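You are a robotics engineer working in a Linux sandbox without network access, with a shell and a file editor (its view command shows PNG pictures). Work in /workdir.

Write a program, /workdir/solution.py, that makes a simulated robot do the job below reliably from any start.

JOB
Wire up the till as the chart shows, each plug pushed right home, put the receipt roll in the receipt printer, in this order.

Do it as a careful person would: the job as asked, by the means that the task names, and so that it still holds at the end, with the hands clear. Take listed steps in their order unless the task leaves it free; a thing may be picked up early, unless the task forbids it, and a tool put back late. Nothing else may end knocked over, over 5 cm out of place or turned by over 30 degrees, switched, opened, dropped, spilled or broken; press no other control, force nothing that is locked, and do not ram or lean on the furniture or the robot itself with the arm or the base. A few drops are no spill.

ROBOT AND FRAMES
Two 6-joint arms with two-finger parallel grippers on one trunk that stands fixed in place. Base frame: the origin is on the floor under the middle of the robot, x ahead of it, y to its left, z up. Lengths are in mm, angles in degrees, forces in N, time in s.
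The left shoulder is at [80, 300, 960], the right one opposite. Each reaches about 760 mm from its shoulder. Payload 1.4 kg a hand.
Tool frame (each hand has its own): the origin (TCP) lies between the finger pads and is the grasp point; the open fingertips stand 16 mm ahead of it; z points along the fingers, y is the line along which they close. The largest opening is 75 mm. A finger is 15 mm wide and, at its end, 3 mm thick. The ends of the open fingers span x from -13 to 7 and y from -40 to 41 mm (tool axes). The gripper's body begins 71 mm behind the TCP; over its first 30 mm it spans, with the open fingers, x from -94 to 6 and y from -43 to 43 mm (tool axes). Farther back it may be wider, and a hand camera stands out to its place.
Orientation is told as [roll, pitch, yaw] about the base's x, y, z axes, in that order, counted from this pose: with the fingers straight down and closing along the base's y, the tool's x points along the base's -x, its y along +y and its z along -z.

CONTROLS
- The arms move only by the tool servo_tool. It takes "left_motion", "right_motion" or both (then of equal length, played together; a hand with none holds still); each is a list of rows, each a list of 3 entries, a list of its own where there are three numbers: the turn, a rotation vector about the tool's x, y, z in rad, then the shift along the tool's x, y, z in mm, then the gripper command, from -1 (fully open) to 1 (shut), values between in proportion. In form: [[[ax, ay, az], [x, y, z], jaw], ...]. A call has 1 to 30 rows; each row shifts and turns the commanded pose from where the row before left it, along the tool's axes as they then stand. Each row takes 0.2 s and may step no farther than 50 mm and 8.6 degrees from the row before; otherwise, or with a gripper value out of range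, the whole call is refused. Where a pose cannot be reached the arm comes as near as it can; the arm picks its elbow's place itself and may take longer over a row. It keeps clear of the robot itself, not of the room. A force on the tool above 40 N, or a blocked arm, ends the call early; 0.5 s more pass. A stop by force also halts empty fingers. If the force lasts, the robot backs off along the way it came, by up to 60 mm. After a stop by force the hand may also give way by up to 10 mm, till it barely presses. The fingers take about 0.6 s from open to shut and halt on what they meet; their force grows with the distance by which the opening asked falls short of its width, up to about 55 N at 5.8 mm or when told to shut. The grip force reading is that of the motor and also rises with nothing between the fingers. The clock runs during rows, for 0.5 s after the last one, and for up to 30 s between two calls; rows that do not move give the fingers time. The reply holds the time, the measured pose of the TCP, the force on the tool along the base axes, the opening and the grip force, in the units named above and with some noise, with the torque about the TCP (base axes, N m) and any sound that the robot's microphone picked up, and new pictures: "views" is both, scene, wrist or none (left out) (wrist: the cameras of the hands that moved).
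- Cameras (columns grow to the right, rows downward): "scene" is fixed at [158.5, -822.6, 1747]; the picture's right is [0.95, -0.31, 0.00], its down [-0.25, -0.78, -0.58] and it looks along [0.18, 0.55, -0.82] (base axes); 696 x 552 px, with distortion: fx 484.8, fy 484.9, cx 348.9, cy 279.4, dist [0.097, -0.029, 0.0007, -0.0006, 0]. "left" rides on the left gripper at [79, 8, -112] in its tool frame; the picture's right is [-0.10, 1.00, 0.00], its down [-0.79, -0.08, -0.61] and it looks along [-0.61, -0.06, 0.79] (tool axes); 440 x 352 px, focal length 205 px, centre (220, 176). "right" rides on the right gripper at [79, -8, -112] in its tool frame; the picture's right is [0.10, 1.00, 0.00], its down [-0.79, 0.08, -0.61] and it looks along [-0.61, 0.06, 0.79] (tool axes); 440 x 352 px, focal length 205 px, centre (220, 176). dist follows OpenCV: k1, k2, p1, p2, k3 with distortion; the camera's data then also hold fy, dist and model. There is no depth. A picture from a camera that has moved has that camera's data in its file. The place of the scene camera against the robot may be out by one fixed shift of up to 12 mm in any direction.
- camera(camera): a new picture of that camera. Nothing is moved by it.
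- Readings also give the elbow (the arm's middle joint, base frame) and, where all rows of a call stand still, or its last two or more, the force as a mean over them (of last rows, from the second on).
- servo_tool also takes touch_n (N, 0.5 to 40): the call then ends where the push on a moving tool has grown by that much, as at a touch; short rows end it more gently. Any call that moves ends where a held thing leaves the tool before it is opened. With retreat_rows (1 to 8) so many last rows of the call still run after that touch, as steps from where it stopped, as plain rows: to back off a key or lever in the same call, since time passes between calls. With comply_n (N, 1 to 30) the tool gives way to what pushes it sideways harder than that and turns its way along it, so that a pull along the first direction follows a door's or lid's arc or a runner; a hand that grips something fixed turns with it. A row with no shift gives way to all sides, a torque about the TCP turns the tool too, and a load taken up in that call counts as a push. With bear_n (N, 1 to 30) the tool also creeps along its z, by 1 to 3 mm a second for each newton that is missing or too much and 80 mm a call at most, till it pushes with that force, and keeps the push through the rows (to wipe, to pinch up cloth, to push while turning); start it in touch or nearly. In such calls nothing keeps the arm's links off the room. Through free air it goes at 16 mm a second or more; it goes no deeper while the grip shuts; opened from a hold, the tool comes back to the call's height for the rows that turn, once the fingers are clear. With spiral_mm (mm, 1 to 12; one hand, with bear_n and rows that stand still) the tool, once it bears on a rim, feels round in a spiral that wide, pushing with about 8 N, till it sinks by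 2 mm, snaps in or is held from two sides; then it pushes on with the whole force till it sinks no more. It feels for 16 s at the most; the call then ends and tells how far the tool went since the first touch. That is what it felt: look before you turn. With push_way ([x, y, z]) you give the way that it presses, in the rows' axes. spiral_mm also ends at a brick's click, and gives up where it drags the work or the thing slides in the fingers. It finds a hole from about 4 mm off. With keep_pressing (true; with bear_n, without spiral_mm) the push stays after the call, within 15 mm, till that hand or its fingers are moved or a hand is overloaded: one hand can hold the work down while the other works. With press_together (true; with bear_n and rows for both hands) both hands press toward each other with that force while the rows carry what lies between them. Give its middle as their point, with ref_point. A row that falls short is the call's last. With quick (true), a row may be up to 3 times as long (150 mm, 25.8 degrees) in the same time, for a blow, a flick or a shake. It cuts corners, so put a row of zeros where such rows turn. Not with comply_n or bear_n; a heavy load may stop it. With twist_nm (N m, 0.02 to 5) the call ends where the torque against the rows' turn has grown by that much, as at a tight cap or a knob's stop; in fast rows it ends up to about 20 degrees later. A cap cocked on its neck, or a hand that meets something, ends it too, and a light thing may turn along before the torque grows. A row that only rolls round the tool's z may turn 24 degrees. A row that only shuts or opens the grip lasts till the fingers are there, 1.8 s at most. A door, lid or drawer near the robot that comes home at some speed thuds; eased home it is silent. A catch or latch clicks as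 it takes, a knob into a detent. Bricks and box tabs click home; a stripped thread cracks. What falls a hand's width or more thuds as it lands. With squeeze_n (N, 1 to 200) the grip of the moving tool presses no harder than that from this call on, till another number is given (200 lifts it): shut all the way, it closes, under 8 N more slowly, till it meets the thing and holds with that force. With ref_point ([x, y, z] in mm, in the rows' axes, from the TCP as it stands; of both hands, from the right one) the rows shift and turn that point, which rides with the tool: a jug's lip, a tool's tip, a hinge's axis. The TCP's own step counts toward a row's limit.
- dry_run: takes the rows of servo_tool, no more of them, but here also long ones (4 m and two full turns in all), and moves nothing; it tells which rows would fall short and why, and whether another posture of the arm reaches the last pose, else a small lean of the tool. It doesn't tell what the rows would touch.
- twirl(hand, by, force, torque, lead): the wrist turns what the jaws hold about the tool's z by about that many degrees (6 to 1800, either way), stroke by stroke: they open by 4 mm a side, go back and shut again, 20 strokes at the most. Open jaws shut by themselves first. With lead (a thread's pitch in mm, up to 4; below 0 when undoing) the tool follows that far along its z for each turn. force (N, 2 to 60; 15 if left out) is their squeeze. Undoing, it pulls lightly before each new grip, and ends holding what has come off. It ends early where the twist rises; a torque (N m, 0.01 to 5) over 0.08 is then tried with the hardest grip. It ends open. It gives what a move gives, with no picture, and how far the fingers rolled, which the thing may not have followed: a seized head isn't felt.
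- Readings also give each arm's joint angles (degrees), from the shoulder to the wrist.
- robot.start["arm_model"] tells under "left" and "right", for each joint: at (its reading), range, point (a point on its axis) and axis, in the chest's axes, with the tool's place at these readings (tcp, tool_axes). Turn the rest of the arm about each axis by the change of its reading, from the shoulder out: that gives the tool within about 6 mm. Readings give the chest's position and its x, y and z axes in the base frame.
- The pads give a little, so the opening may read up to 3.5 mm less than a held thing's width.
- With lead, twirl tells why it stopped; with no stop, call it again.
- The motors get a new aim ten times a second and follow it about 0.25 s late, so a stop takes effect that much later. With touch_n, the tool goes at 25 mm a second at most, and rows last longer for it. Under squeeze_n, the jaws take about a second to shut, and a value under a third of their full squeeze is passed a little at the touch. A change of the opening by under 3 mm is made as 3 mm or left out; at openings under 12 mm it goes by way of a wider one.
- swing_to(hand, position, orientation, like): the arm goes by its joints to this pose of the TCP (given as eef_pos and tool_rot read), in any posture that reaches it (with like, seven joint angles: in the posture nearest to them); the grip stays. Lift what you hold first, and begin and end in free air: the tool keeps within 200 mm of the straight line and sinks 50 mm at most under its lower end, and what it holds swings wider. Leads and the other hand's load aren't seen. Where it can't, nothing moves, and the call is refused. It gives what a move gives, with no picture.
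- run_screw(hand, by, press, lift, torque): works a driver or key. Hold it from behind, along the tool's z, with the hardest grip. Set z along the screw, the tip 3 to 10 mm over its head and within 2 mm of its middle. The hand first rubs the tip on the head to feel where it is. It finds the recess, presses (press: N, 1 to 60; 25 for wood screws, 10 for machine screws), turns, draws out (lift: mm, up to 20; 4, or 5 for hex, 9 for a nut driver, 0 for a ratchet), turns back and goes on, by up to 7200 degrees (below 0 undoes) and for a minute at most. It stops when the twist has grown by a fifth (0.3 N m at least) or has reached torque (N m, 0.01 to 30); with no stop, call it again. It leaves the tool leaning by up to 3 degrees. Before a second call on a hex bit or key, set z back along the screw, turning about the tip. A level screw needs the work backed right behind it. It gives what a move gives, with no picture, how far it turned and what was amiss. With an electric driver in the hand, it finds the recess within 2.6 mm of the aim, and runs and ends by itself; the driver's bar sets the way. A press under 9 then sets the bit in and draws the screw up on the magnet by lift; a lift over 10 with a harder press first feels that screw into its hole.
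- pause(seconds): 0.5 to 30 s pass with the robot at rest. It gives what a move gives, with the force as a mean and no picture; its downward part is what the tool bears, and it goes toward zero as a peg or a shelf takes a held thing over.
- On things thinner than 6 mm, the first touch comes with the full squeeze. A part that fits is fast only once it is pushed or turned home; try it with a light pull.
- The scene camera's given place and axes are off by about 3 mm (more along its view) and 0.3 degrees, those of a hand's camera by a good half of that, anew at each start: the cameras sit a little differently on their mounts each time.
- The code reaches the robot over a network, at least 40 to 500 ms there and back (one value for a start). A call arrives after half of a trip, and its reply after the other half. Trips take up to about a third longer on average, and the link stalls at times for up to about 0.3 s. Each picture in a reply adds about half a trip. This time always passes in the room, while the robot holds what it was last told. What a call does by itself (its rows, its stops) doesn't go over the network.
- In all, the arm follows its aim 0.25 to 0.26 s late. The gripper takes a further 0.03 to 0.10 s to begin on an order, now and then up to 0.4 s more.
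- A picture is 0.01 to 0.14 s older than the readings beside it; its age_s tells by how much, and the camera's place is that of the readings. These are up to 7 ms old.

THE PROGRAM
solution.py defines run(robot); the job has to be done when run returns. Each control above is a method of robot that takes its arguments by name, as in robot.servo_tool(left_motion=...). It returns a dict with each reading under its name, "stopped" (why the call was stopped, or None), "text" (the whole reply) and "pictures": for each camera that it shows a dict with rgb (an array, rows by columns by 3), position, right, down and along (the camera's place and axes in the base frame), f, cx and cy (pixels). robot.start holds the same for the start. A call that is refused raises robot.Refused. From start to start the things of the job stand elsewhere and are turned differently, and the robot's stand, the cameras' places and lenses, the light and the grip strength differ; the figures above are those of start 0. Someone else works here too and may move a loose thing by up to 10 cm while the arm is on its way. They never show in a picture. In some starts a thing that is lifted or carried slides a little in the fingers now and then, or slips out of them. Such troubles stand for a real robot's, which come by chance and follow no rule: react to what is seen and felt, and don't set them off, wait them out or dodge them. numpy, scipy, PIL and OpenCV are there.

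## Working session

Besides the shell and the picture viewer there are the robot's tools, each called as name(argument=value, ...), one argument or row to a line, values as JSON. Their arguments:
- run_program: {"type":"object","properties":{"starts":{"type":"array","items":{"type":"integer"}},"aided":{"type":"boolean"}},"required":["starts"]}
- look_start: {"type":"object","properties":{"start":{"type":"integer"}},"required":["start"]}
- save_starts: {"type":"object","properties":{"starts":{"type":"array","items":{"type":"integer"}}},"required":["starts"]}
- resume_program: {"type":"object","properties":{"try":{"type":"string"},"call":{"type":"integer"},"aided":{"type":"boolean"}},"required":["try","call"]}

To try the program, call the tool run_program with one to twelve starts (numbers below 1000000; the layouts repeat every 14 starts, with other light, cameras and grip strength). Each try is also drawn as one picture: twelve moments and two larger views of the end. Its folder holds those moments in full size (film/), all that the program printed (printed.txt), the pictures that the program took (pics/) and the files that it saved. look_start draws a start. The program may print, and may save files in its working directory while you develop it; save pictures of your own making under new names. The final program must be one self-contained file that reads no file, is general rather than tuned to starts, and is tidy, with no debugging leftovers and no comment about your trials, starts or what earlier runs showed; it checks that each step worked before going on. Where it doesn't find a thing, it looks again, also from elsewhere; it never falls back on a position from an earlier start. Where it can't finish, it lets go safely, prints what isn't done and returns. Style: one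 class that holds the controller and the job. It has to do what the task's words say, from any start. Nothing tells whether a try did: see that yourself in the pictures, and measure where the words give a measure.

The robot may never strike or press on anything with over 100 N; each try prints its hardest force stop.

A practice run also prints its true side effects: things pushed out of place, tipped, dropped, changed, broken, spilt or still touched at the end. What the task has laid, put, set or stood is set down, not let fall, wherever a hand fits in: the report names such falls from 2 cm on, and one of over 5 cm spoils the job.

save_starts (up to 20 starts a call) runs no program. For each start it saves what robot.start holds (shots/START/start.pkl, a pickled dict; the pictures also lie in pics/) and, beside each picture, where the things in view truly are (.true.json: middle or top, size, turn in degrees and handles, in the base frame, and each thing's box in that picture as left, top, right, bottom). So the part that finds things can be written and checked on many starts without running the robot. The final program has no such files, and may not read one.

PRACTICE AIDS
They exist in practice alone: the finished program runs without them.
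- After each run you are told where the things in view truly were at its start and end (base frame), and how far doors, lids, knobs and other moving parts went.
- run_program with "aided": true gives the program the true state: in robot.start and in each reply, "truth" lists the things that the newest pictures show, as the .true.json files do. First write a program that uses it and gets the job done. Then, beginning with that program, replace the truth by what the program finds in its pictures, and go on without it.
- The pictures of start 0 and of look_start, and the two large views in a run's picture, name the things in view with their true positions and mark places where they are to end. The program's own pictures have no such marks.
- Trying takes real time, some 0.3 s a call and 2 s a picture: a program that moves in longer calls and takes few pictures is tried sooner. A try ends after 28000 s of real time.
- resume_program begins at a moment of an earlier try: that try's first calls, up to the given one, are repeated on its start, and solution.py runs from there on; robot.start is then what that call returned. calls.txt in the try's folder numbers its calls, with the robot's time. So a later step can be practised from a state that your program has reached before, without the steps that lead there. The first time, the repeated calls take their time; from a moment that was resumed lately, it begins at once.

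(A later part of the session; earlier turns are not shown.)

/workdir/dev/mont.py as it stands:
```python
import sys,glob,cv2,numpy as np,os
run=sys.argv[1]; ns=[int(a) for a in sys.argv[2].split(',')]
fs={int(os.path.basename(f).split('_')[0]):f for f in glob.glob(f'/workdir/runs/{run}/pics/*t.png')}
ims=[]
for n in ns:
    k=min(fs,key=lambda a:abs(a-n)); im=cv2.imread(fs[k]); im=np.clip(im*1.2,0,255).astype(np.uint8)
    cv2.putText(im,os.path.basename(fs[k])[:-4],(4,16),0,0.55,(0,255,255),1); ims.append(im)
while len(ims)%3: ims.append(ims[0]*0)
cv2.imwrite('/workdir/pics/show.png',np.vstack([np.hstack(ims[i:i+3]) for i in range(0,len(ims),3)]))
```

```bash
cd /workdir && sed -n 1,420p solution.py
```

```text
"""Wire up the till as its chart shows, then put the receipt roll in the printer.

Lengths are in mm. Poses are 4 x 4 matrices, given in the till's frame unless named otherwise:
its origin is on the table under the till's POWER socket, x points into the devices, y to the
left and z up. A plug's own x points along its nose, from the middle of its body.
"""
from collections import Counter, namedtuple
from contextlib import suppress
from itertools import islice, product
from types import SimpleNamespace

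import cv2
import numpy as np
from scipy.linalg import block_diag
from scipy.spatial.transform import Rotation
from scipy.special import ndtr

# ---------------------------------------------------------------- what the things are like

TABLE_HEIGHT, TABLE_FRONT = 740.0, -240.0
LIGHT, DARK = (170, 175, 175), (42, 43, 47)
PAINT = {"white": (225, 225, 220), "yellow": (225, 185, 25), "red": (185, 40, 40),
         "green": (35, 130, 60), "blue": (38, 88, 195)}
HOLE = {"white": (5.5, 5.5), "yellow": (12.8, 8.8), "red": (12.8, 8.8), "green": (13, 5.4), "blue": (13, 5.4)}

# The chart joins the two sockets of each colour. Name: colour, place, shade of the face.
SOCKETS = {
    "till POWER": ("white", np.array([0, -0.4, 103]), LIGHT),
    "till PRINTER": ("yellow", np.array([0, -50.2, 103]), LIGHT),
    "till DRAWER": ("red", np.array([0, -100, 103]), LIGHT),
    "till CARDS": ("green", np.array([0, -149.8, 103]), LIGHT),
    "till SCANNER": ("blue", np.array([0, -199.6, 103]), LIGHT),
    "power supply": ("white", np.array([0, 235, 30]), DARK),
    "receipt printer": ("yellow", np.array([0, 130, 40]), DARK),
    "cash drawer": ("red", np.array([0, -160, 40]), DARK),
    "card reader": ("green", np.array([0, -305, 40]), LIGHT),
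    "scanner": ("blue", np.array([0, -415, 40]), DARK),
}

# Outer boxes of the bolted-down devices: low corner, high corner, shade.
DEVICES = {
    "power supply": ((0, 200, 0), (110, 270, 58), DARK),
    "receipt printer": ((0, 72, 0), (160, 188, 74), DARK),
    "cash drawer": ((0, -240, 0), (330, 40, 80), DARK),
    "till": ((0, -235, 80), (135, 35, 146), LIGHT),
    "card reader": ((0, -342, 0), (125, -266, 68), LIGHT),
    "scanner": ((0, -458, 0), (90, -372, 80), DARK),
    "scanner's head": ((15, -458, 80), (90, -372, 150), DARK),
}
# The screen and the chart, the power supply's switch, the wall, and the table less a skin that fingertips may touch.
BACKGROUND = [((200, -240, 0), (500, 500, 450)), ((5, 270, 15), (40, 303, 45)),
              ((-300, 490, -740), (500, 900, 900)), ((TABLE_FRONT, -900, -99), (500, 490, -5))]

# A plug's body: length, width, height and edge radius; then the length of its nose.
PLUG = {"white": (32, 13, 13, 2.0, 9), "yellow": (32, 16, 14, 2.0, 12), "red": (32, 16, 14, 2.0, 12),
        "green": (31, 17, 11, 1.5, 8.5), "blue": (31, 17, 11, 1.5, 8.5)}
SLEEVE, LEAD_LENGTH = 11.0, 300.0
ROLL_RADIUS, ROLL_WIDTH = 23.5, 57.0
BAY = np.array([54.0, 130.3, 63.5])  # the middle of a roll that lies in the printer

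# ---------------------------------------------------------------- what the hand is like

# Corners of a finger in the tool frame, with y counted outward from its inner face.
FINGER = np.array([(7.5, 0, 14.5), (0, 0, 16.3), (-17, 0, 1), (-45, 0, -40), (-58, 0, -70), (14, 0, -70),
                   (7.5, 3, 14.5), (0, 3, 16.3), (14, 22, -70), (14, 22, -55), (-58, 22, -70)], float)
PAD = np.array([2.0, 0.0, 8.0])  # the middle of the patch with which the fingertips hold a plug
GRIPPER_ROW = 236  # a hand camera's picture shows only the gripper from this row on
FULL_OPENING, WRIST_RADIUS = 75.0, 68.0
ARMS_APART = 140.0  # the least distance between the middle lines of the two arms
# Boxes in the base frame round the slab that bears the arms, and round their feet.
TRUNK = np.array([((-80, -435, 770), (157, 435, 845)),
                  ((45, 265, 845), (115, 335, 1000)), ((45, -335, 845), (115, -265, 1000))])

# How far off these may be: the till's first guessed pose; then, for each arm, its joints' zeros,
# its stand and its camera's mount. What is left of a joint's error drifts with posture, or is play.
ERROR_SPREAD = np.array([25, 25, 1.5, 0.1, 0.1, 5] + 2 * ([3] * 6 + [1.5] * 3 + [1.5] * 3 + [0.25] * 3))
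DRIFT, PLAY = 0.25, 0.12

# ---------------------------------------------------------------- geometry

FINGERS_DOWN = np.diag([-1.0, 1.0, -1.0])


def frame(position=(0, 0, 0), axes=np.eye(3)):
    pose = np.eye(4)
    pose[:3, :3], pose[:3, 3] = axes, position
    return pose


def inverse(pose):
    return frame(-pose[:3, 3] @ pose[:3, :3], pose[:3, :3].T)


def carry(pose, points):
    return np.asarray(points) @ pose[:3, :3].T + pose[:3, 3]


def shifted(pose, shift):
    return frame(pose[:3, 3] + shift, pose[:3, :3])


def turn(vector):
    """The rotation matrix of a rotation vector in radians."""
    return cv2.Rodrigues(np.array(vector, float))[0]


def turn_vector(axes):
    return Rotation.from_matrix(axes).as_rotvec()


def euler(roll=0.0, pitch=0.0, yaw=0.0):
    return Rotation.from_euler("xyz", [roll, pitch, yaw], degrees=True).as_matrix()


def heading(pose):
    return np.degrees(np.arctan2(pose[1, 0], pose[0, 0]))


def distance(pose, other):
    return np.linalg.norm(pose[:3, 3] - other[:3, 3])


def nudged(pose, step):
    """The pose shifted by step[:3] and turned about its origin by step[3:] degrees."""
    return frame(pose[:3, 3] + step[:3], turn(np.radians(step[3:])) @ pose[:3, :3])


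def difference(goal, pose):
    """The step that nudges pose onto goal."""
    return np.r_[goal[:3, 3] - pose[:3, 3], np.degrees(turn_vector(goal[:3, :3] @ pose[:3, :3].T))]


def between(start, goal, shift, angle):
    """Evenly spaced poses after start up to goal, at most shift mm and angle degrees apart."""
    step = difference(goal, start)
    count = max(1, int(np.ceil(max(np.linalg.norm(step[:3]) / shift, np.linalg.norm(step[3:]) / angle))))
    return [nudged(start, step * (i + 1) / count) for i in range(count)]


def spread(*deviations):
    """The covariance of independent errors."""
    return np.diag(np.square(deviations, dtype=float))


def lattice(*axes):
    return np.stack(np.meshgrid(*axes, indexing="ij"), -1).astype(float)


def box_distance(points, low, high):
    """Signed distance of the points from a box."""
    outside = np.maximum(np.subtract(low, points), np.subtract(points, high))
    return np.linalg.norm(np.maximum(outside, 0), axis=-1) + np.minimum(outside.max(-1), 0)


def linkage(arm, joints):
    """The tool's pose in the base frame at these joint angles, with each joint's axis and a point on it."""
    axes, shift, hinges, points = np.eye(3), np.zeros(3), [], []
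    for axis, point, angle in zip(arm.axes, arm.points, np.radians(joints - arm.zero)):
        hinges.append(axes @ axis)
        points.append(axes @ point + shift)
        step = turn(axis * angle)
        shift, axes = shift + axes @ (point - step @ point), axes @ step
    return frame(shift, axes) @ arm.tool, np.array(hinges), np.array(points)


def skeleton(arm, joints):
    """The tool's pose, and points along the upper arm, the forearm, the wrist and the hand, in the base frame."""
    tool, _, points = linkage(arm, joints)
    corners = np.vstack([points[1:5], carry(tool, (-43, 0, -100))])
    return tool, np.linspace(corners[:-1], corners[1:], 8, axis=1)


def forward(arm, joints):
    """The tool's pose at these joint angles, and its change with each angle (per degree)."""
    pose, hinges, points = linkage(arm, joints)
    return pose, np.vstack([np.radians(np.cross(hinges, pose[:3, 3] - points)).T, hinges.T])


def solve_joints(arm, goal, joints, limits=(-360, 360)):
    """Joint angles near the given ones for a tool pose in the base frame, and the miss that remains."""
    scale = np.array([1, 1, 1, 3, 3, 3.0])
    for _ in range(25):
        pose, jacobian = forward(arm, joints)
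        miss, jacobian = difference(goal, pose) * scale, jacobian * scale[:, None]
        if np.abs(miss).max() < 0.003:
            break
        step = np.linalg.solve(jacobian.T @ jacobian + 0.01 * np.eye(6), jacobian.T @ miss)
        joints = np.clip(joints + step * min(1, 25 / np.abs(step).max()), *limits)
    return joints, np.linalg.norm(miss)


def hand_axes(yaw=0.0, tilt=0.0, lean=0.0):
    """The hand's axes with its fingers tilted forward, then leant to the left, then turned."""
    return euler(lean, 0, yaw) @ euler(pitch=-tilt) @ FINGERS_DOWN


def finger_corners(opening):
    """The corners of the two fingers in the tool frame."""
    return np.array([(FINGER + [0, opening / 2, 0]) * [1, side, 1] for side in (1, -1)])


def hand_balls(opening):
    """Centres and radii of balls that outline the hand, with its wrist and its camera, in the tool frame."""
    corners = finger_corners(opening)
    edges = [np.linspace(corners[:, a], corners[:, b], 6)
             for a, b in ((2, 3), (3, 4), (0, 5), (6, 9), (7, 10), (1, 2), (8, 10))]
    body = lattice(np.linspace(-94, 10, 9), np.linspace(-46, 46, 3), [-71, -101])
    rack = lattice(np.linspace(-94, -76, 5), [-30, 0, 30], [-51])
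    points = np.vstack([np.reshape(part, (-1, 3)) for part in (edges, body, rack)])
    round_parts = [(-43, 0, -130, 36), (-43, 0, -170, 45), (-43, 0, -235, 48),
                   (82, 0, -116, 24), (55, 0, -114, 10), (30, 0, -114, 10)]
    return np.vstack([np.c_[points, np.zeros(len(points))], round_parts])


def ball_distance(pose, balls, boxes):
    """The least distance between some balls, given in the frame of this pose, and some boxes."""
    return (box_distance(carry(pose, balls[:, :3])[:, None], boxes[:, 0], boxes[:, 1]) - balls[:, 3:]).min()


def roll_of(pose):
    """How far a plug is tipped about its length, from -90 to 90 degrees."""
    return (np.degrees(np.arctan2(pose[2, 1], pose[2, 2])) + 90) % 180 - 90


def on_side(pose):
    return abs(roll_of(pose)) > 55


def girth(kind, pose):
    """How wide and how high a plug or the roll is as it lies at this pose."""
    if kind == "roll":
        return ROLL_WIDTH, 2 * ROLL_RADIUS
    return PLUG[kind][2:0:-1] if on_side(pose) else PLUG[kind][1:3]


def lying(kind, x, y, yaw, roll=0.0):
    """The pose of a plug on the table."""
    axes, (_, width, height, radius, _) = euler(roll, 0, yaw), PLUG[kind]
    return frame((x, y, abs(axes[2, 1:]) @ [width / 2 - radius, height / 2 - radius] + radius), axes)


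def is_loose(pose):
    """Whether a plug lies on the table, rather than sits in a socket."""
    return pose[2, 3] < 25


def grip_pose(kind, pose, grip):
    """The hand's pose for a grip on a plug or the roll at this pose.

    On the table, the fingertips go right down, and as far to one side of the plug as to the other."""
    axes = euler(yaw=heading(pose)) @ hand_axes(grip.skew, grip.tilt, grip.lean)
    hand = frame(carry(pose, (grip.slide, 0, 0)) - axes @ PAD, axes)
    if kind == "roll" or not is_loose(pose):
        return shifted(hand, [0, 0, grip.lift])
    aside = euler(yaw=heading(pose) + grip.skew)[:, 1] * (FINGER[1] - PAD)[2] * np.sin(np.radians(grip.lean))
    lowest = carry(hand, finger_corners(girth(kind, pose)[0] + grip.room))[..., 2].min()
    table = max(-0.5, pose[2, 3] - lying(kind, 0, 0, 0, roll_of(pose))[2, 3])
    return shifted(hand, [0, 0, table + grip.lift - lowest] - aside)


def clamped(hand, pose):
    """How a thing at this pose sits in the tool frame once the fingers have shut on it; a loose plug lines up."""
    held = inverse(hand) @ pose
    across = held[:3, 1 + abs(held[1, 1:3]).argmax()]
    swing = np.cross(across * np.sign(across[1]), [0, 1, 0]) * is_loose(pose)
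    swing = swing / np.sinc(np.arcsin(np.linalg.norm(swing)) / np.pi)
    return frame(held[:3, 3] * [1, 0, 1], turn(swing) @ held[:3, :3])


def breadth(kind, held):
    """How far apart the fingers stand on a plug that sits like this in the tool frame."""
    _, width, height, radius, _ = PLUG[kind]
    return abs(held[1, 1:3]) @ [width - 2 * radius, height - 2 * radius] + 2 * radius


def tip_of(kind, pose):
    """The tip of the nose of a plug at this pose."""
    length, _, _, _, nose = PLUG[kind]
    return carry(pose, (length / 2 + nose, 0, 0))


def seated(socket, depth=None, offset=(0, 0), pitch=0.0):
    """The pose of a plug that is home in a socket, or has its nose so deep in it and that far off it in y and z."""
    colour, place, _ = SOCKETS[socket]
    length, _, _, _, nose = PLUG[colour]
    tip = frame(place + [nose if depth is None else depth, *offset], euler(pitch=pitch))
    return tip @ frame((-length / 2 - nose, 0, 0))


def loop_of(colour):
    """The box round a lead that hangs between its two sockets."""
    low, high = sorted(place[1] for paint, place, _ in SOCKETS.values() if paint == colour)
    return np.array([(-45 - 0.45 * np.sqrt(LEAD_LENGTH ** 2 - (high - low) ** 2), low - 35, -20), (0, high + 35, 105)])


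# ---------------------------------------------------------------- pictures
# A view is a picture with its camera's pose and a mask of the pixels that are free of the robot.


def make_view(picture):
    axes = np.column_stack([picture["right"], picture["down"], picture["along"]])
    return SimpleNamespace(
        image=picture["rgb"].astype(np.float32), free=np.ones(picture["rgb"].shape[:2], np.float32),
        pose=frame(picture["position"], Rotation.from_matrix(axes).as_matrix()),
        focal=np.array([picture["f"], picture.get("fy", picture["f"])], float),
        centre=np.array([picture["cx"], picture["cy"]]) - 0.5, distortion=picture.get("dist", (0, 0))[:2])


def project(view, points, camera=None):
    """The pixels at which points appear, for the view's own camera pose unless another is given."""
    local = carry(inverse(view.pose if camera is None else camera), points)
    plane = local[..., :2] / np.maximum(local[..., 2:], 1)
    square = np.minimum((plane ** 2).sum(-1, keepdims=True), 2)
    return plane * (1 + view.distortion[0] * square + view.distortion[1] * square ** 2) * view.focal + view.centre


def sample(image, pixels):
    pixels = np.clip(pixels, -9, 9999).astype(np.float32)
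    return cv2.remap(image, pixels[..., 0], pixels[..., 1], cv2.INTER_LINEAR)


def blurred(image, sigma):
    return cv2.GaussianBlur(image.astype(np.float32), (0, 0), sigma)


def cover(mask, pixels, margin):
    """Clear the mask over the convex hull of these pixels."""
    hull = cv2.convexHull(np.clip(pixels, -3000, 3000).round().astype(np.int32))
    cv2.fillConvexPoly(mask, hull, 0)
    cv2.polylines(mask, [hull], True, 0, 2 * margin + 1)


def hidden(points, eye, boxes):
    """Which points have one of the boxes between them and the eye."""
    way = eye - points
    way = np.where(np.abs(way) < 1e-6, 1e-6, way)
    result = np.zeros(points.shape[:-1], bool)
    for low, high, *_ in boxes:
        a, b = (low - points) / way, (high - points) / way
        enter, leave = np.minimum(a, b).max(-1), np.maximum(a, b).min(-1)
        result |= (enter < leave) & (leave > 1e-3) & (enter < 1)
    return result


def rough_places(views):
    """Likely poses of the till in the base frame, best first, from the pattern of dark, light and table."""
    table = lattice([-150, -90, -45, -14, 20, 60, 110], np.r_[-560:440:30], [0]).reshape(-1, 3)
    points = [table[np.min([box_distance(table, *box[:2]) for box in DEVICES.values()], 0) > 8]]
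    looks = [(0.2, 1.0)] * len(points[0])
    for low, high, shade in DEVICES.values():
        for axis, place in ((2, high[2] + 1), (0, low[0] - 1), (1, low[1] - 1), (1, high[1] + 1)):
            spans = [np.linspace(a + 12, b - 12, max(2, int((b - a) / 32))) for a, b in zip(low, high)]
            spans[0] = spans[0][spans[0] < 170]
            spans[axis] = [place]
            points.append(lattice(*spans).reshape(-1, 3))
            looks += [(1.0 if shade == LIGHT else -1.0, 0.0)] * len(points[-1])
    points, looks = np.vstack(points), np.float32(looks)
    logs = [np.log(blurred(view.image, 2) + 8) for view in views]
    features = [np.dstack([log.mean(2), np.clip(log[..., 2] - log[..., 0], -0.05, 0.5), view.free])
                for log, view in zip(logs, views)]

    def match(view, feature, origins, axes):
        shown = ~hidden(points, (view.pose[:3, 3] - origins.mean(0)) @ axes, DEVICES.values())
        seen = sample(feature, project(view, origins[:, None] + points[shown] @ axes.T))
        weight = (seen[..., 2] > 0.99) + np.float32(1e-6)
        total, score = weight.sum(1), 0
        for channel in range(2):
            a, b = (v - ((v * weight).sum(1) / total)[:, None] for v in (seen[..., channel], looks[shown, channel]))
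            score += (a * b * weight).sum(1) / np.sqrt((a * a * weight).sum(1) * (b * b * weight).sum(1) + 1e-6)
        return score * np.minimum(total / 150, 1)

    def best(xs, ys, yaws):
        origins = lattice(xs, ys, [TABLE_HEIGHT]).reshape(-1, 3)
        scores = [sum(match(*pair, origins, euler(yaw=yaw)) for pair in zip(views, features)) for yaw in yaws]
        return sorted(((s.max(), *origins[s.argmax(), :2], yaw) for s, yaw in zip(scores, yaws)), reverse=True)

    rough = [place for y in range(-500, 600, 200)
             for place in best(np.r_[250:750:25], np.r_[y - 100:y + 100:25], np.r_[-60:61:5])]
    places = []
    for _, x, y, yaw in sorted(rough, reverse=True):
        if len(places) < 4 and all(np.hypot(x - p[1], y - p[2]) + 8 * abs(yaw - p[3]) > 120 for p in places):
            places.append(best(x + np.r_[-25:26:5], y + np.r_[-25:26:5], yaw + np.r_[-5:6])[0])
    return [frame((x, y, TABLE_HEIGHT), euler(yaw=yaw)) for _, x, y, yaw in sorted(places, reverse=True)]


# ---------------------------------------------------------------- the camera's pose from the sockets' marks


def draw_mark(name, y, z, blur):
    """The look of a socket with its painted frame and label at these places on its face."""
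    colour, _, shade = SOCKETS[name]

    def patch(width, height, up=0.0):
        return ((ndtr((y + width / 2) / blur[0]) - ndtr((y - width / 2) / blur[0]))
                * (ndtr((z - up + height / 2) / blur[1]) - ndtr((z - up - height / 2) / blur[1])))[..., None]

    ink = (25, 25, 25) if colour in ("white", "yellow") else (230, 230, 230)
    face, paint, ink, rim, hole = (np.array([shade, PAINT[colour], ink, (105,) * 3, (22,) * 3]) / 255) ** 2.2
    width, height = HOLE[colour]
    light = (face + (patch(30.85, 23.75) - patch(28.35, 21.25) + patch(45.75, 11.95, 20.5)) * (paint - face)
             + patch(41, 7, 20.5) * 0.3 * (ink - paint)
             + patch(width + 1.5, height + 1.5) * (rim - face) + patch(width, height) * (hole - rim))
    return np.maximum(light, 1e-4) ** (1 / 2.2)


def footprint(view, camera, place):
    """How far a pixel reaches along y and z on the devices' faces at this place."""
    if carry(inverse(camera), place)[2] < 50 or camera[0, 3] > -30:
        return np.full(2, np.inf)
    pixels = project(view, place + np.array([(0, 0, 0), (0, 1, 0), (0, 0, 1)]), camera)
    return np.linalg.norm(np.linalg.pinv((pixels[1:] - pixels[0]).T), axis=1)


def spot_mark(view, name, reach):
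    """The pixel of a socket, sought within reach mm of where it should be, or None."""
    place = SOCKETS[name][1]
    size = footprint(view, view.pose, place)
    if size.max() > 3.5:
        return None
    points = lattice([0], np.r_[-24 - reach:25 + reach], np.r_[-15 - reach:29 + reach])[0]
```

```bash
cd /workdir && python dev/mont.py 073_start357 367,369,371,373,375,377,379,382,401 && cp pics/show.png pics/show_a.png && python dev/mont.py 073_start364 388,390,392,394,396,398,400,402,423 && cp pics/show.png pics/show_b.png
```

```text
(no output)
```

View /workdir/pics/show_a.png

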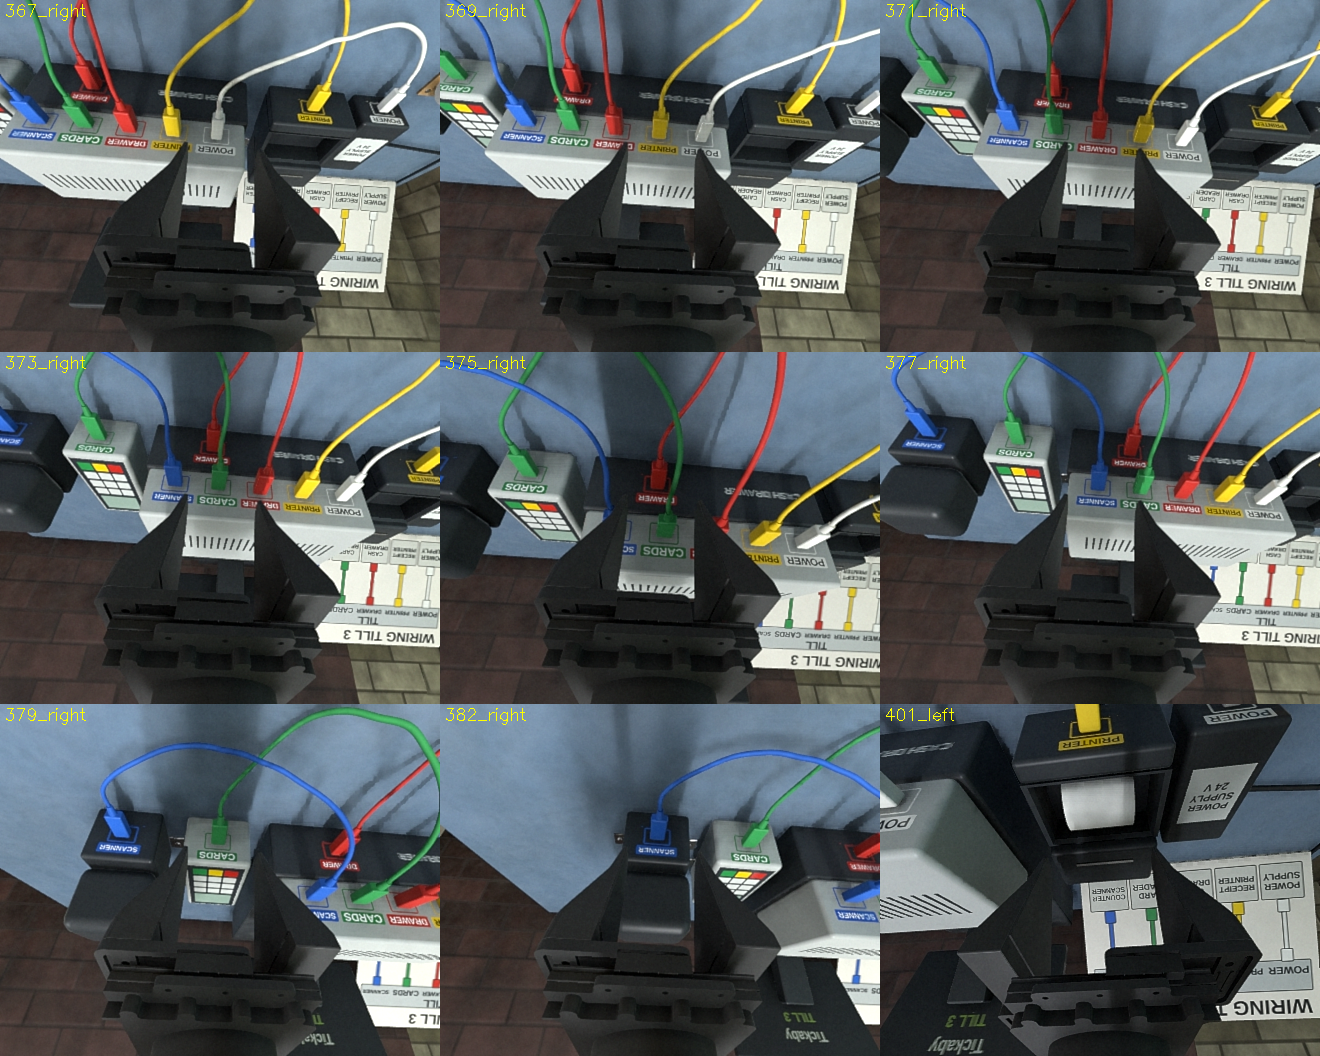

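View /workdir/pics/show_b.png

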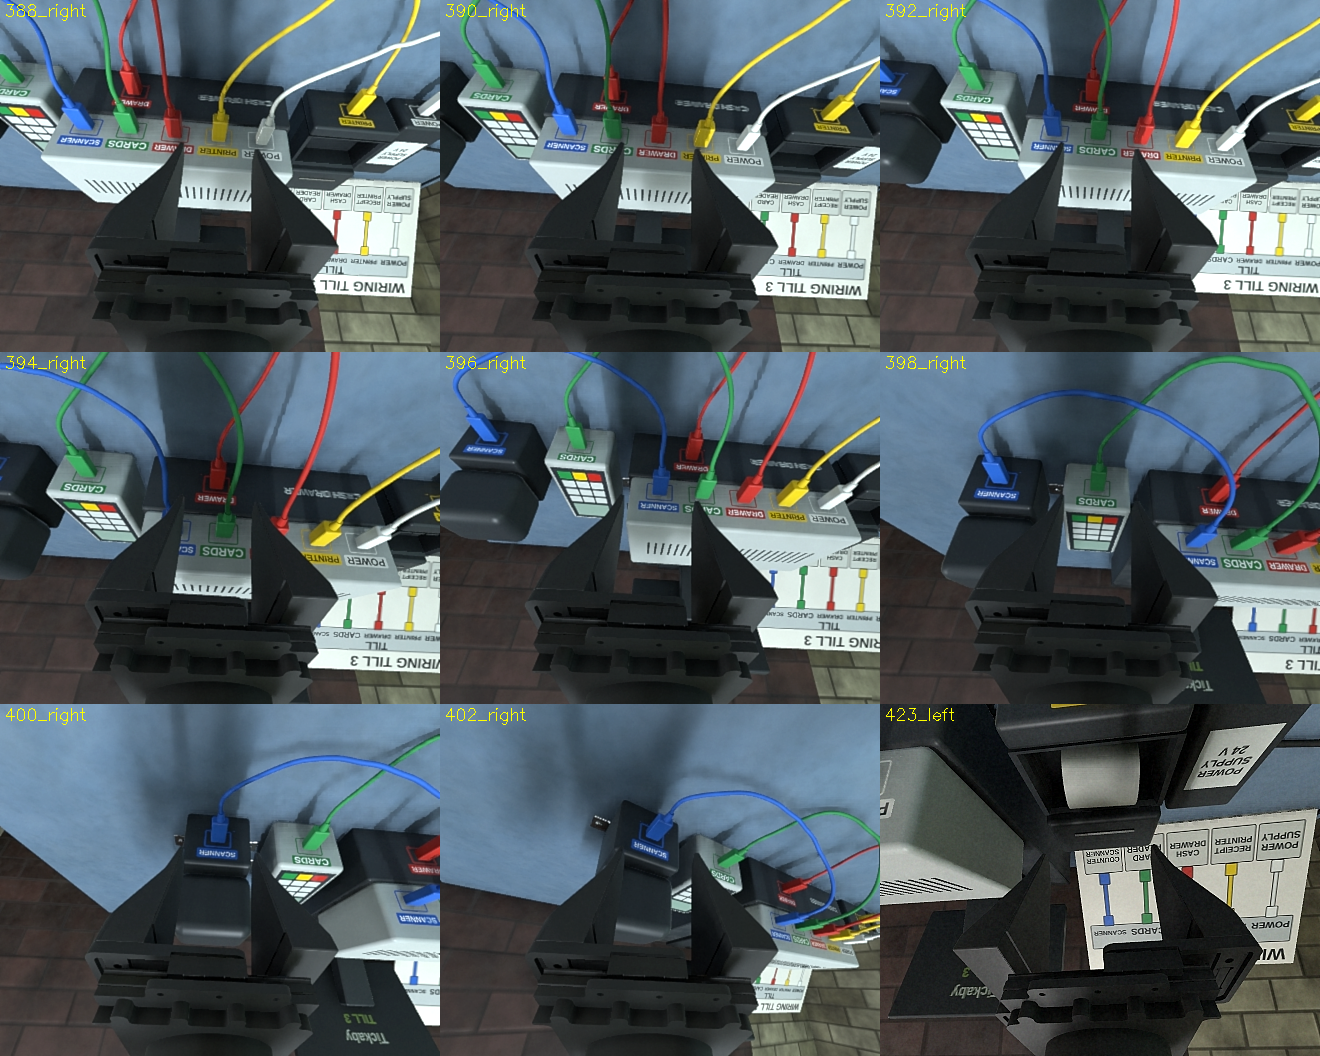

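```bash
cd /workdir && sed -n 1690,2092p solution.py
```

```text
                    return self.travel(arm, pose, pose[2, 3] - 10)

    # ------------------------------------------------------------ plugging in

    def nose(self, arm):
        """Where the tip of the held plug's nose is."""
        return tip_of(arm.held.kind, self.hand(arm) @ self.in_hand(arm))

    def seating(self, arm, socket, depth, offset=(0, 0)):
        """The hand's pose with the held plug's nose so deep in a socket."""
        play = -SIDE_PLAY * np.sin(np.radians(self.bearing(arm, SOCKETS[socket][1])))
        return seated(socket, depth, np.add(offset, (play, 0)), arm.held.cant) @ inverse(self.in_hand(arm))

    def take_bearings(self, arm, socket, before, afresh):
        """Look from a pose before a socket; if no mark shows there, look from higher up as well.

        To begin afresh is to forget what was measured by one mark alone, and look from higher up first."""
        if afresh:
            self.fixes = [fix for fix in self.fixes if fix.marks > 1] or self.fixes
            self.calibrate()
        if afresh or not self.look(arm).marks:
            for aside in (0, -35, 35):
                with suppress(Setback):
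                    self.travel(arm, self.seating(arm, socket, -55, (aside, 55)), 0)
                    if self.look(arm).marks > 1:
                        break
            self.travel(arm, before, 0)
            self.look(arm)

    def choose_cant(self, arm, socket):
        """Pitch the held plug against its socket as little as gives the hand room and reach to push it home."""
        for cant in (0, 2, -2, 4, -4):
            arm.held.cant = cant
            home = self.seating(arm, socket, None)
            if self.joints_for(arm, home, arm.joints) is not None and self.clearances(arm, [home], arm.width)[0] > 3.5:
                return
        raise Setback(f"a {arm.held.kind} plug sits askew in the fingers")

    def plug_in(self, arm, socket):
        """Carry the held plug to a socket, line it up by sight and push it home."""
        plug, binds = arm.held, 0
        before = self.stand_off(arm, socket, self.in_hand(arm))
        if before is None:
            raise Setback(f"a {plug.kind} plug sits askew in the fingers")
        self.travel(arm, before, max(SOCKETS[socket][1][2] + 25, 95), self.slack_pull(arm))
        for misses, offset in enumerate([(0, 0.5)] * 3 + [(1.2, 1.5), (-1.2, -0.5), (-1.2, 1.5), (1.2, -0.5)]):
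            self.take_bearings(arm, socket, before, afresh=misses == 2)
            self.settle(arm, self.seating(arm, socket, -10, (0, -2)), AHEAD, 3, 2)
            self.look(arm)
            self.choose_cant(arm, socket)
            self.settle(arm, self.seating(arm, socket, -4, offset), AHEAD, 2, 2)
            self.look(arm)
            self.settle(arm, self.seating(arm, socket, 0, offset), AHEAD, 1.3, 5, beyond=3.5, force=3)
            touch = self.nose(arm)[0]
            if self.push_home(arm, socket, offset):
                return
            if self.nose(arm)[0] < touch + 1.5:
                ray = plug.gripped[:3, 3] / np.linalg.norm(plug.gripped[:3, 3])
                plug.gripped = shifted(plug.gripped, -0.7 * self.nose(arm)[0] * ray)
            else:
                binds += 1
            plug.known = False
            self.draw_back(arm)
            self.follow(arm, [before], 12)
            if binds == 2:
                break
        raise Setback(f"a {plug.kind} plug did not go into the {socket} socket")

    def push_home(self, arm, socket, offset=(0, 0)):
        """Push ever harder until the plug snaps in or sticks part way, and let go; False if it does not go in."""
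        plug, first = arm.held, self.nose(arm)[0]
        for force in PUSHES:
            self.press(arm, self.seating(arm, socket, self.nose(arm)[0] + 2.5, offset), force)
            plug.home = self.reply["text"].rfind("snap") > self.reply["text"].rfind("pop")
            depth, *aside = self.nose(arm) - SOCKETS[socket][1]
            if plug.home:
                if self.reply["stopped"]:  # the hand has backed off, and may have taken the plug along
                    self.press(arm, self.seating(arm, socket, depth + 2.5, offset), PUSHES[1])
                break
            if np.hypot(*aside) > 4.5 or (force[0] > 20 and depth < first + 1.5):
                return False
            if force[0] > 26 and depth > PLUG[plug.kind][4] + 5:
                break  # the fingers have met the device's face
        if not plug.home and depth < first + 4:
            return False
        plug.socket, plug.pose = socket, seated(socket)
        self.litter[plug.kind][:] = 0
        self.let_go(arm)
        return True

    def draw_back(self, arm):
        """Pull the held plug straight off the nearest socket, no harder than needed."""
        socket, pops = min(SOCKETS, key=lambda name: np.linalg.norm(SOCKETS[name][1] - self.nose(arm))), self.pops
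        for force in (2, 5, 8, 11, 14, 18, 22, 26):
            depth, *aside = self.nose(arm) - SOCKETS[socket][1]
            if depth > -4 and np.hypot(*aside) < 25:
                self.press(arm, self.seating(arm, socket, depth - 6, aside if force == 2 else (0, 0.5)), -force * AHEAD)
        self.pops = pops
        if depth > -15 and np.hypot(*aside) < 25:
            self.follow(arm, [self.seating(arm, socket, -25, (0, 3))], 8)

    def stands_out(self, plug):
        """How far a plug stands out of its socket; if it seems to, it is looked at from other sides too."""
        outs, place = [], plug.pose[:3, 3]
        for (_, arm), (yaw, tilt) in product(self.arms_for(place), INSPECTIONS):
            pose = frame(place + euler(yaw=yaw) @ [-60, 0, 0] + [0, 0, 85], hand_axes(yaw, tilt))
            if self.clearances(arm, [pose], 50)[0] > 12 and self.reaches(arm, [pose]):
                self.turn_to(arm)
                arm.opening = 50
                self.travel(arm, pose, 160)
                outs.append(gap_of(self.look(arm), plug))
                if outs[-1] < SNUG or len(outs) == 3:
                    break
        return min(outs, default=0)

    def take_seated(self, plug, bound_for):
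        """Grip a plug that sits in a socket, so as to push it home in that or another; gives the arm that has it."""
        known, socket, plug.socket = self.plugs, plug.socket, None
        try:
            plan = self.plan_grip(plug, plug.pose, bound_for)
            if not plan:
                raise Setback(f"the plug in the {socket} socket cannot be gripped")
            self.pick(plan[1], plug, plan[2])
        except Setback:
            self.plugs, plug.socket, plug.pose = known, socket, seated(socket)
            raise
        return plan[1]

    def check_plugs(self):
        """Look whether the plugs are home; each has snapped in, so it takes a pop or a clear gap to doubt one."""
        pops = self.pops
        for plug in sorted((plug for plug in self.plugs if plug.home), key=lambda plug: -plug.pose[1, 3]):
            plug.gap = self.stands_out(plug)
            plug.home = plug.gap < HOLDING or not (pops or ASKEW < plug.gap < np.inf)
        self.pops -= pops

    def firm_up(self, plug):
        """Push once more on a plug that has snapped in, but has since been drawn back a little."""
        socket = plug.socket
        plug.pose, plug.nudges = shifted(seated(socket), -AHEAD * plug.gap), plug.nudges + 1
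        arm = self.take_seated(plug, socket)
        for force in PUSHES[:4]:
            self.press(arm, self.seating(arm, socket, self.nose(arm)[0] + 2.5), force)
        plug.socket, plug.pose, plug.home = socket, seated(socket), True
        self.let_go(arm)

    def reseat(self, plug):
        """Grip a plug anew that is not right home, and push it in; forget it if it can be neither seen nor gripped."""
        socket, out = plug.socket, self.stands_out(plug)
        self.setbacks[socket] += 0.5
        plug.pose = shifted(seated(socket), -AHEAD * (out if out < np.inf else 3))
        try:
            arm = self.take_seated(plug, socket)
        except Setback:
            self.plugs = [other for other in self.plugs if other is not plug or out < np.inf]
            raise
        if not self.push_home(arm, socket):
            self.draw_back(arm)
            self.plug_in(arm, socket)

    def lay_anew(self, plug):
        """Pull out a lead whose free end cannot be had, lay it out afresh and plug it in again."""
        socket, arm = plug.socket, self.take_seated(plug, plug.socket)
        self.draw_back(arm)
        self.plug_in(arm, self.lay_out(arm, socket))

    def move_over(self, plug, socket):
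        """Take a plug by its corners, which only a socket lets the fingers do, and move it to another socket."""
        origin, arm = plug.socket, self.take_seated(plug, socket)
        plug.known = True  # the socket has placed it in the fingers more exactly than a picture would
        self.draw_back(arm)
        try:
            self.plug_in(arm, socket)
        except Setback:
            self.plug_in(arm, origin)
            raise

    # ------------------------------------------------------------ the wiring, step by step

    def choose_order(self):
        """Change the order of the leads where the arms stand awkwardly to the devices."""
        holds = [self.holds(arm, "receipt printer", lying("yellow", -150, 0, 0)) for arm in self.arms if arm.ready]
        if all(grip.tilt < 30 for _, grip in sum(holds, [])):
            self.order[:2] = "white", "yellow"  # a hand that comes straight down passes inside the white loop
        if not self.in_reach("scanner"):
            self.order[3:] = "blue", "green"  # that leaves a socket free for a stopover

    def open_sockets(self):
        """The sockets with no plug home in them, in the order to serve them: lead by lead, and the lower one first."""
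        sockets = set(SOCKETS) - {plug.socket for plug in self.plugs if plug.home}
        return sorted(sockets, key=lambda name: (self.order.index(SOCKETS[name][0]), SOCKETS[name][1][2]))

    def stopover(self, socket):
        """The nearest free socket of the same shape, where a plug can be taken afresh for one that is out of reach."""
        colour, place, _ = SOCKETS[socket]
        alike = [name for name in self.open_sockets() if HOLE[SOCKETS[name][0]] == HOLE[colour] and self.in_reach(name)]
        return min(alike, key=lambda name: np.linalg.norm(SOCKETS[name][1] - place), default=None)

    def advance(self, socket, target):
        """Bring a loose plug for a socket to the target socket, or nearer to that; False if none can be had."""
        plans = [(self.plan_grip(plug, plug.pose, target), plug) for plug in self.loose_ends(SOCKETS[socket][0])]
        plans.sort(key=lambda item: item[0][0] if item[0] else 50 + 40 * self.under_loop(item[1].pose[:3, 3]))
        (plan, plug), plugs = plans[0], [plug for _, plug in plans]
        if self.review(plug):
            return True
        both_loose = self.anchor(plug) is None
        if not both_loose and self.under_loop(plug.pose[:3, 3] - 30 * AHEAD) == 1 and self.setbacks[plug.kind] < 2:
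            return False  # lifted from there, it might hook the lead that hangs over it
        cornered = [plug for plug in plugs if plug.pose[0, 3] > -50 and both_loose and not plan]
        moves = [lambda: self.shift(plugs, target), lambda: any(map(self.rake, cornered))]
        if self.boldness == 1:
            moves.reverse()
        if not (plan and (is_plain(plan[2]) or self.boldness)) and any(move() for move in moves):
            self.setbacks[socket] += 0.5
            return True
        if plan:
            _, arm, grip = plan
            self.pick(arm, plug, grip)
            self.plug_in(arm, self.lay_out(arm, target) if both_loose else target)
        return bool(plan)

    def work_on(self, socket):
        """Take the next step toward having a plug in this socket."""
        colour, place, _ = SOCKETS[socket]
        fast, target = [plug for plug in self.plugs if plug.kind == colour and plug.socket], socket
        for plug in fast:
            if plug.socket == socket or not (plug.home or len(fast) == 2):
                return self.reseat(plug)
        if not self.in_reach(socket):
            target = self.stopover(socket) if fast else fellow(socket)
            if len(fast) == 2 or not target:
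                return self.move_over(min(fast, key=lambda plug: distance(plug.pose, seated(socket))), socket)
        stuck = fast and self.setbacks[socket] > 5 * (1 + self.setbacks[colour])
        if stuck or not (self.search(lambda: self.loose_ends(colour), place) and self.advance(socket, target)):
            self.plugs = [plug for plug in self.plugs if plug.socket or plug.kind != colour]
            if not fast:
                raise Setback(f"no {colour} plug is within reach")
            self.setbacks.update([colour, socket])
            self.lay_anew(fast[0])

    def attempt(self, name, step, *arguments):
        """Try a step, and tell whether it went through; after setbacks its choices are varied, boldly by turns."""
        setbacks = int(self.setbacks[name])
        self.boldness = setbacks and 1 + (setbacks - 1) % 3
        try:
            step(*arguments)
        except (Setback, ValueError, cv2.error) as setback:
            self.setbacks[name] += 1
            self.recover(setback)
            return False
        return True

    def recover(self, setback):
        """After a setback, leave the hands empty and off the table."""
        print(f"Setback: {setback}.")
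        for arm in self.arms:
            for step in [self.unload] * 4 + [self.let_go]:
                with suppress(Setback):
                    step(arm)
                    break

    def unload(self, arm):
        """Set down what is still in a hand, and take the hand off the table."""
        thing = arm.held
        if thing and arm.width < 2.5:
            thing.pose, arm.held = shifted(thing.pose, (self.hand(arm) - thing.pose)[:3, 3] * [1, 1, 0]), None
            self.roll = None if thing is self.roll else self.roll
        if not arm.held:
            if self.hand(arm)[2, 3] < 60 or not arm.opening or is_blocked(arm):
                self.let_go(arm)
            return
        thing.width = arm.width
        if thing is self.roll:
            self.set_roll_down(arm, thing.pose)
        else:
            self.draw_back(arm)
            anchored = self.anchor(thing) is not None and is_loose(thing.pose)
            places = self.free_places(thing, thing.pose if anchored else self.hand(arm) @ self.in_hand(arm))
            self.lay_down(arm, places, -90 * round(self.in_hand(arm)[2, 1]))

    def wire_up(self):
        """Serve the sockets one by one; the plugs are checked at the end, and when one may have come out."""
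        checked = False
        while True:
            sockets = [socket for socket in self.open_sockets() if self.setbacks[socket] < PATIENCE]
            proud = [plug for plug in self.plugs if plug.home and SNUG < plug.gap < np.inf and plug.nudges < 2]
            if (self.pops or not (sockets or checked)) and self.setbacks["check"] < PATIENCE:
                checked = self.attempt("check", self.check_plugs)
            elif sockets:
                checked = False
                self.setbacks[sockets[0]] += 0.1
                self.attempt(sockets[0], self.work_on, sockets[0])
            elif proud:
                checked = False
                self.attempt("gap", self.firm_up, proud[0])
            else:
                return

    # ------------------------------------------------------------ the roll

    def roll_landing(self, arm, in_hand, place):
        """The hand's pose that lays the roll at a place, or None if the arm cannot do that."""
        for skew, tilt in product((0, 180), (22, 35, 10, 45, 0)):
            axes = hand_axes(heading(place) + skew, tilt)
            hand = frame(place[:3, 3] - axes @ in_hand[:3, 3], axes)
            if self.reaches(arm, [hand, shifted(hand, [0, 0, 80])]):
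                return hand

    def plan_roll_grip(self):
        """The arm and the grip with which to take the roll by its end faces."""
        pose = self.roll.pose
        for (_, arm), skew, tilt in product(self.arms_for(pose[:3, 3], BAY), (0, 180), (22, 35, 10, 0)):
            grip = Grip(tilt, 0, skew, FULL_OPENING - ROLL_WIDTH, 0, 5)
            hand = grip_pose("roll", pose, grip)
            if (self.clearances(arm, [hand], FULL_OPENING, boxes=self.obstacles(arm, with_roll=False))[0] > 3
                    and self.reaches(arm, [hand, self.hover(hand)])
                    and self.roll_landing(arm, clamped(hand, pose), frame(BAY)) is not None):
                return arm, grip
        self.roll = None
        raise Setback("the roll lies out of reach")

    def take_roll(self):
        """Grip the roll, after a look that tells whether it is still there; gives the arm that has it."""
        roll, (arm, grip) = self.roll, self.plan_roll_grip()
        self.turn_to(arm)
        arm.opening = FULL_OPENING
        self.travel(arm, self.hover(grip_pose("roll", roll.pose, grip)), 140)
        for height in (35, 0):
            view, self.roll = self.look(arm), None
            fit = fit_outline(view, roll.pose, "roll", spread(5, 5, 2, 0.5, 0.5, 6), (9, 5, 3, 2))
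            if fit.share < 0.4 or distance(fit.pose, roll.pose) > 15:
                self.note_table(view)
                raise Setback("the roll is not where it was")
            self.roll, roll.pose = roll, fit.pose
            self.follow(arm, [shifted(grip_pose("roll", roll.pose, grip), [0, 0, height + 10])], 12)
            self.settle(arm, shifted(grip_pose("roll", roll.pose, grip), [0, 0, height]), DOWN, 3, 2)
        self.set_jaws(arm, 0, squeeze_n=25)
        if abs(arm.width - ROLL_WIDTH) > 5:
            self.roll = None
            raise Setback("the fingers missed the roll")
        self.note_grip(arm, roll)
        return arm

    def set_roll_down(self, arm, place):
        """Carry the held roll over a place, lower it until it lies there, and let go."""
        def landing(height):
            hand = self.roll_landing(arm, self.in_hand(arm), place)
            if hand is None:
                raise Setback("the roll's place is out of reach")
            return shifted(hand, [0, 0, height])

        self.travel(arm, landing(55), 125)
        self.look(arm)
        self.settle(arm, landing(45), DOWN, 3, 3)
        self.look(arm)
        self.follow(arm, [landing(10)], 10)
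        self.follow(arm, [landing(-4)], 4)
        self.let_go(arm, 10)

    def check_bay(self):
        """Look whether the roll lies in the printer."""
        for (_, arm), tilt in product(self.arms_for(BAY), (22, 35, 45)):
            pose = frame(BAY + [-15, 0, 75], hand_axes(0, tilt))
            if self.reaches(arm, [pose]):
                self.turn_to(arm)
                arm.opening = FULL_OPENING
                self.travel(arm, pose, 135)
                view, doubt = self.look(arm), spread(5, 8, 2, 0.5, 0.5, 8)
                fit = best_fit(fit_outline(view, frame(BAY + [x, 0, 0]), "roll", doubt, (9, 5, 3, 2))
                               for x in (0, -10, 10))
                if fit.share > 0.45 and (abs(fit.pose[:3, 3] - BAY) < [20, 30, 12]).all():
                    self.roll_loaded = True
                    return
        self.roll = None
        raise Setback("the roll is not in the printer")

    def load_roll(self):
        if self.search(lambda: self.roll, BAY):
            self.set_roll_down(self.take_roll(), frame(BAY))
        self.check_bay()

    # ------------------------------------------------------------ the whole job

    def run(self):
        self.attempt("till", self.find_till)
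        if any(arm.ready for arm in self.arms):
            self.choose_order()
            self.attempt("search", self.search, lambda: len(self.plugs) == len(SOCKETS))
            self.wire_up()
            while not (self.open_sockets() or self.roll_loaded) and self.setbacks["roll"] < PATIENCE:
                self.attempt("roll", self.load_roll)
            if self.pops:
                self.wire_up()
            for arm in self.arms * 2:
                self.attempt("park", self.park, arm)
        wired = [plug.socket for plug in self.plugs if plug.home and SOCKETS[plug.socket][0] == plug.kind]
        undone = [f"the {socket} socket lacks its plug" for socket in SOCKETS if socket not in wired]
        undone += [] if self.roll_loaded else ["the roll is not in the printer"]
        print(f"Not done: {'; '.join(undone)}." if undone else "The till is wired up and the roll is in the printer.")


def run(robot):
    TillJob(robot).run()
```

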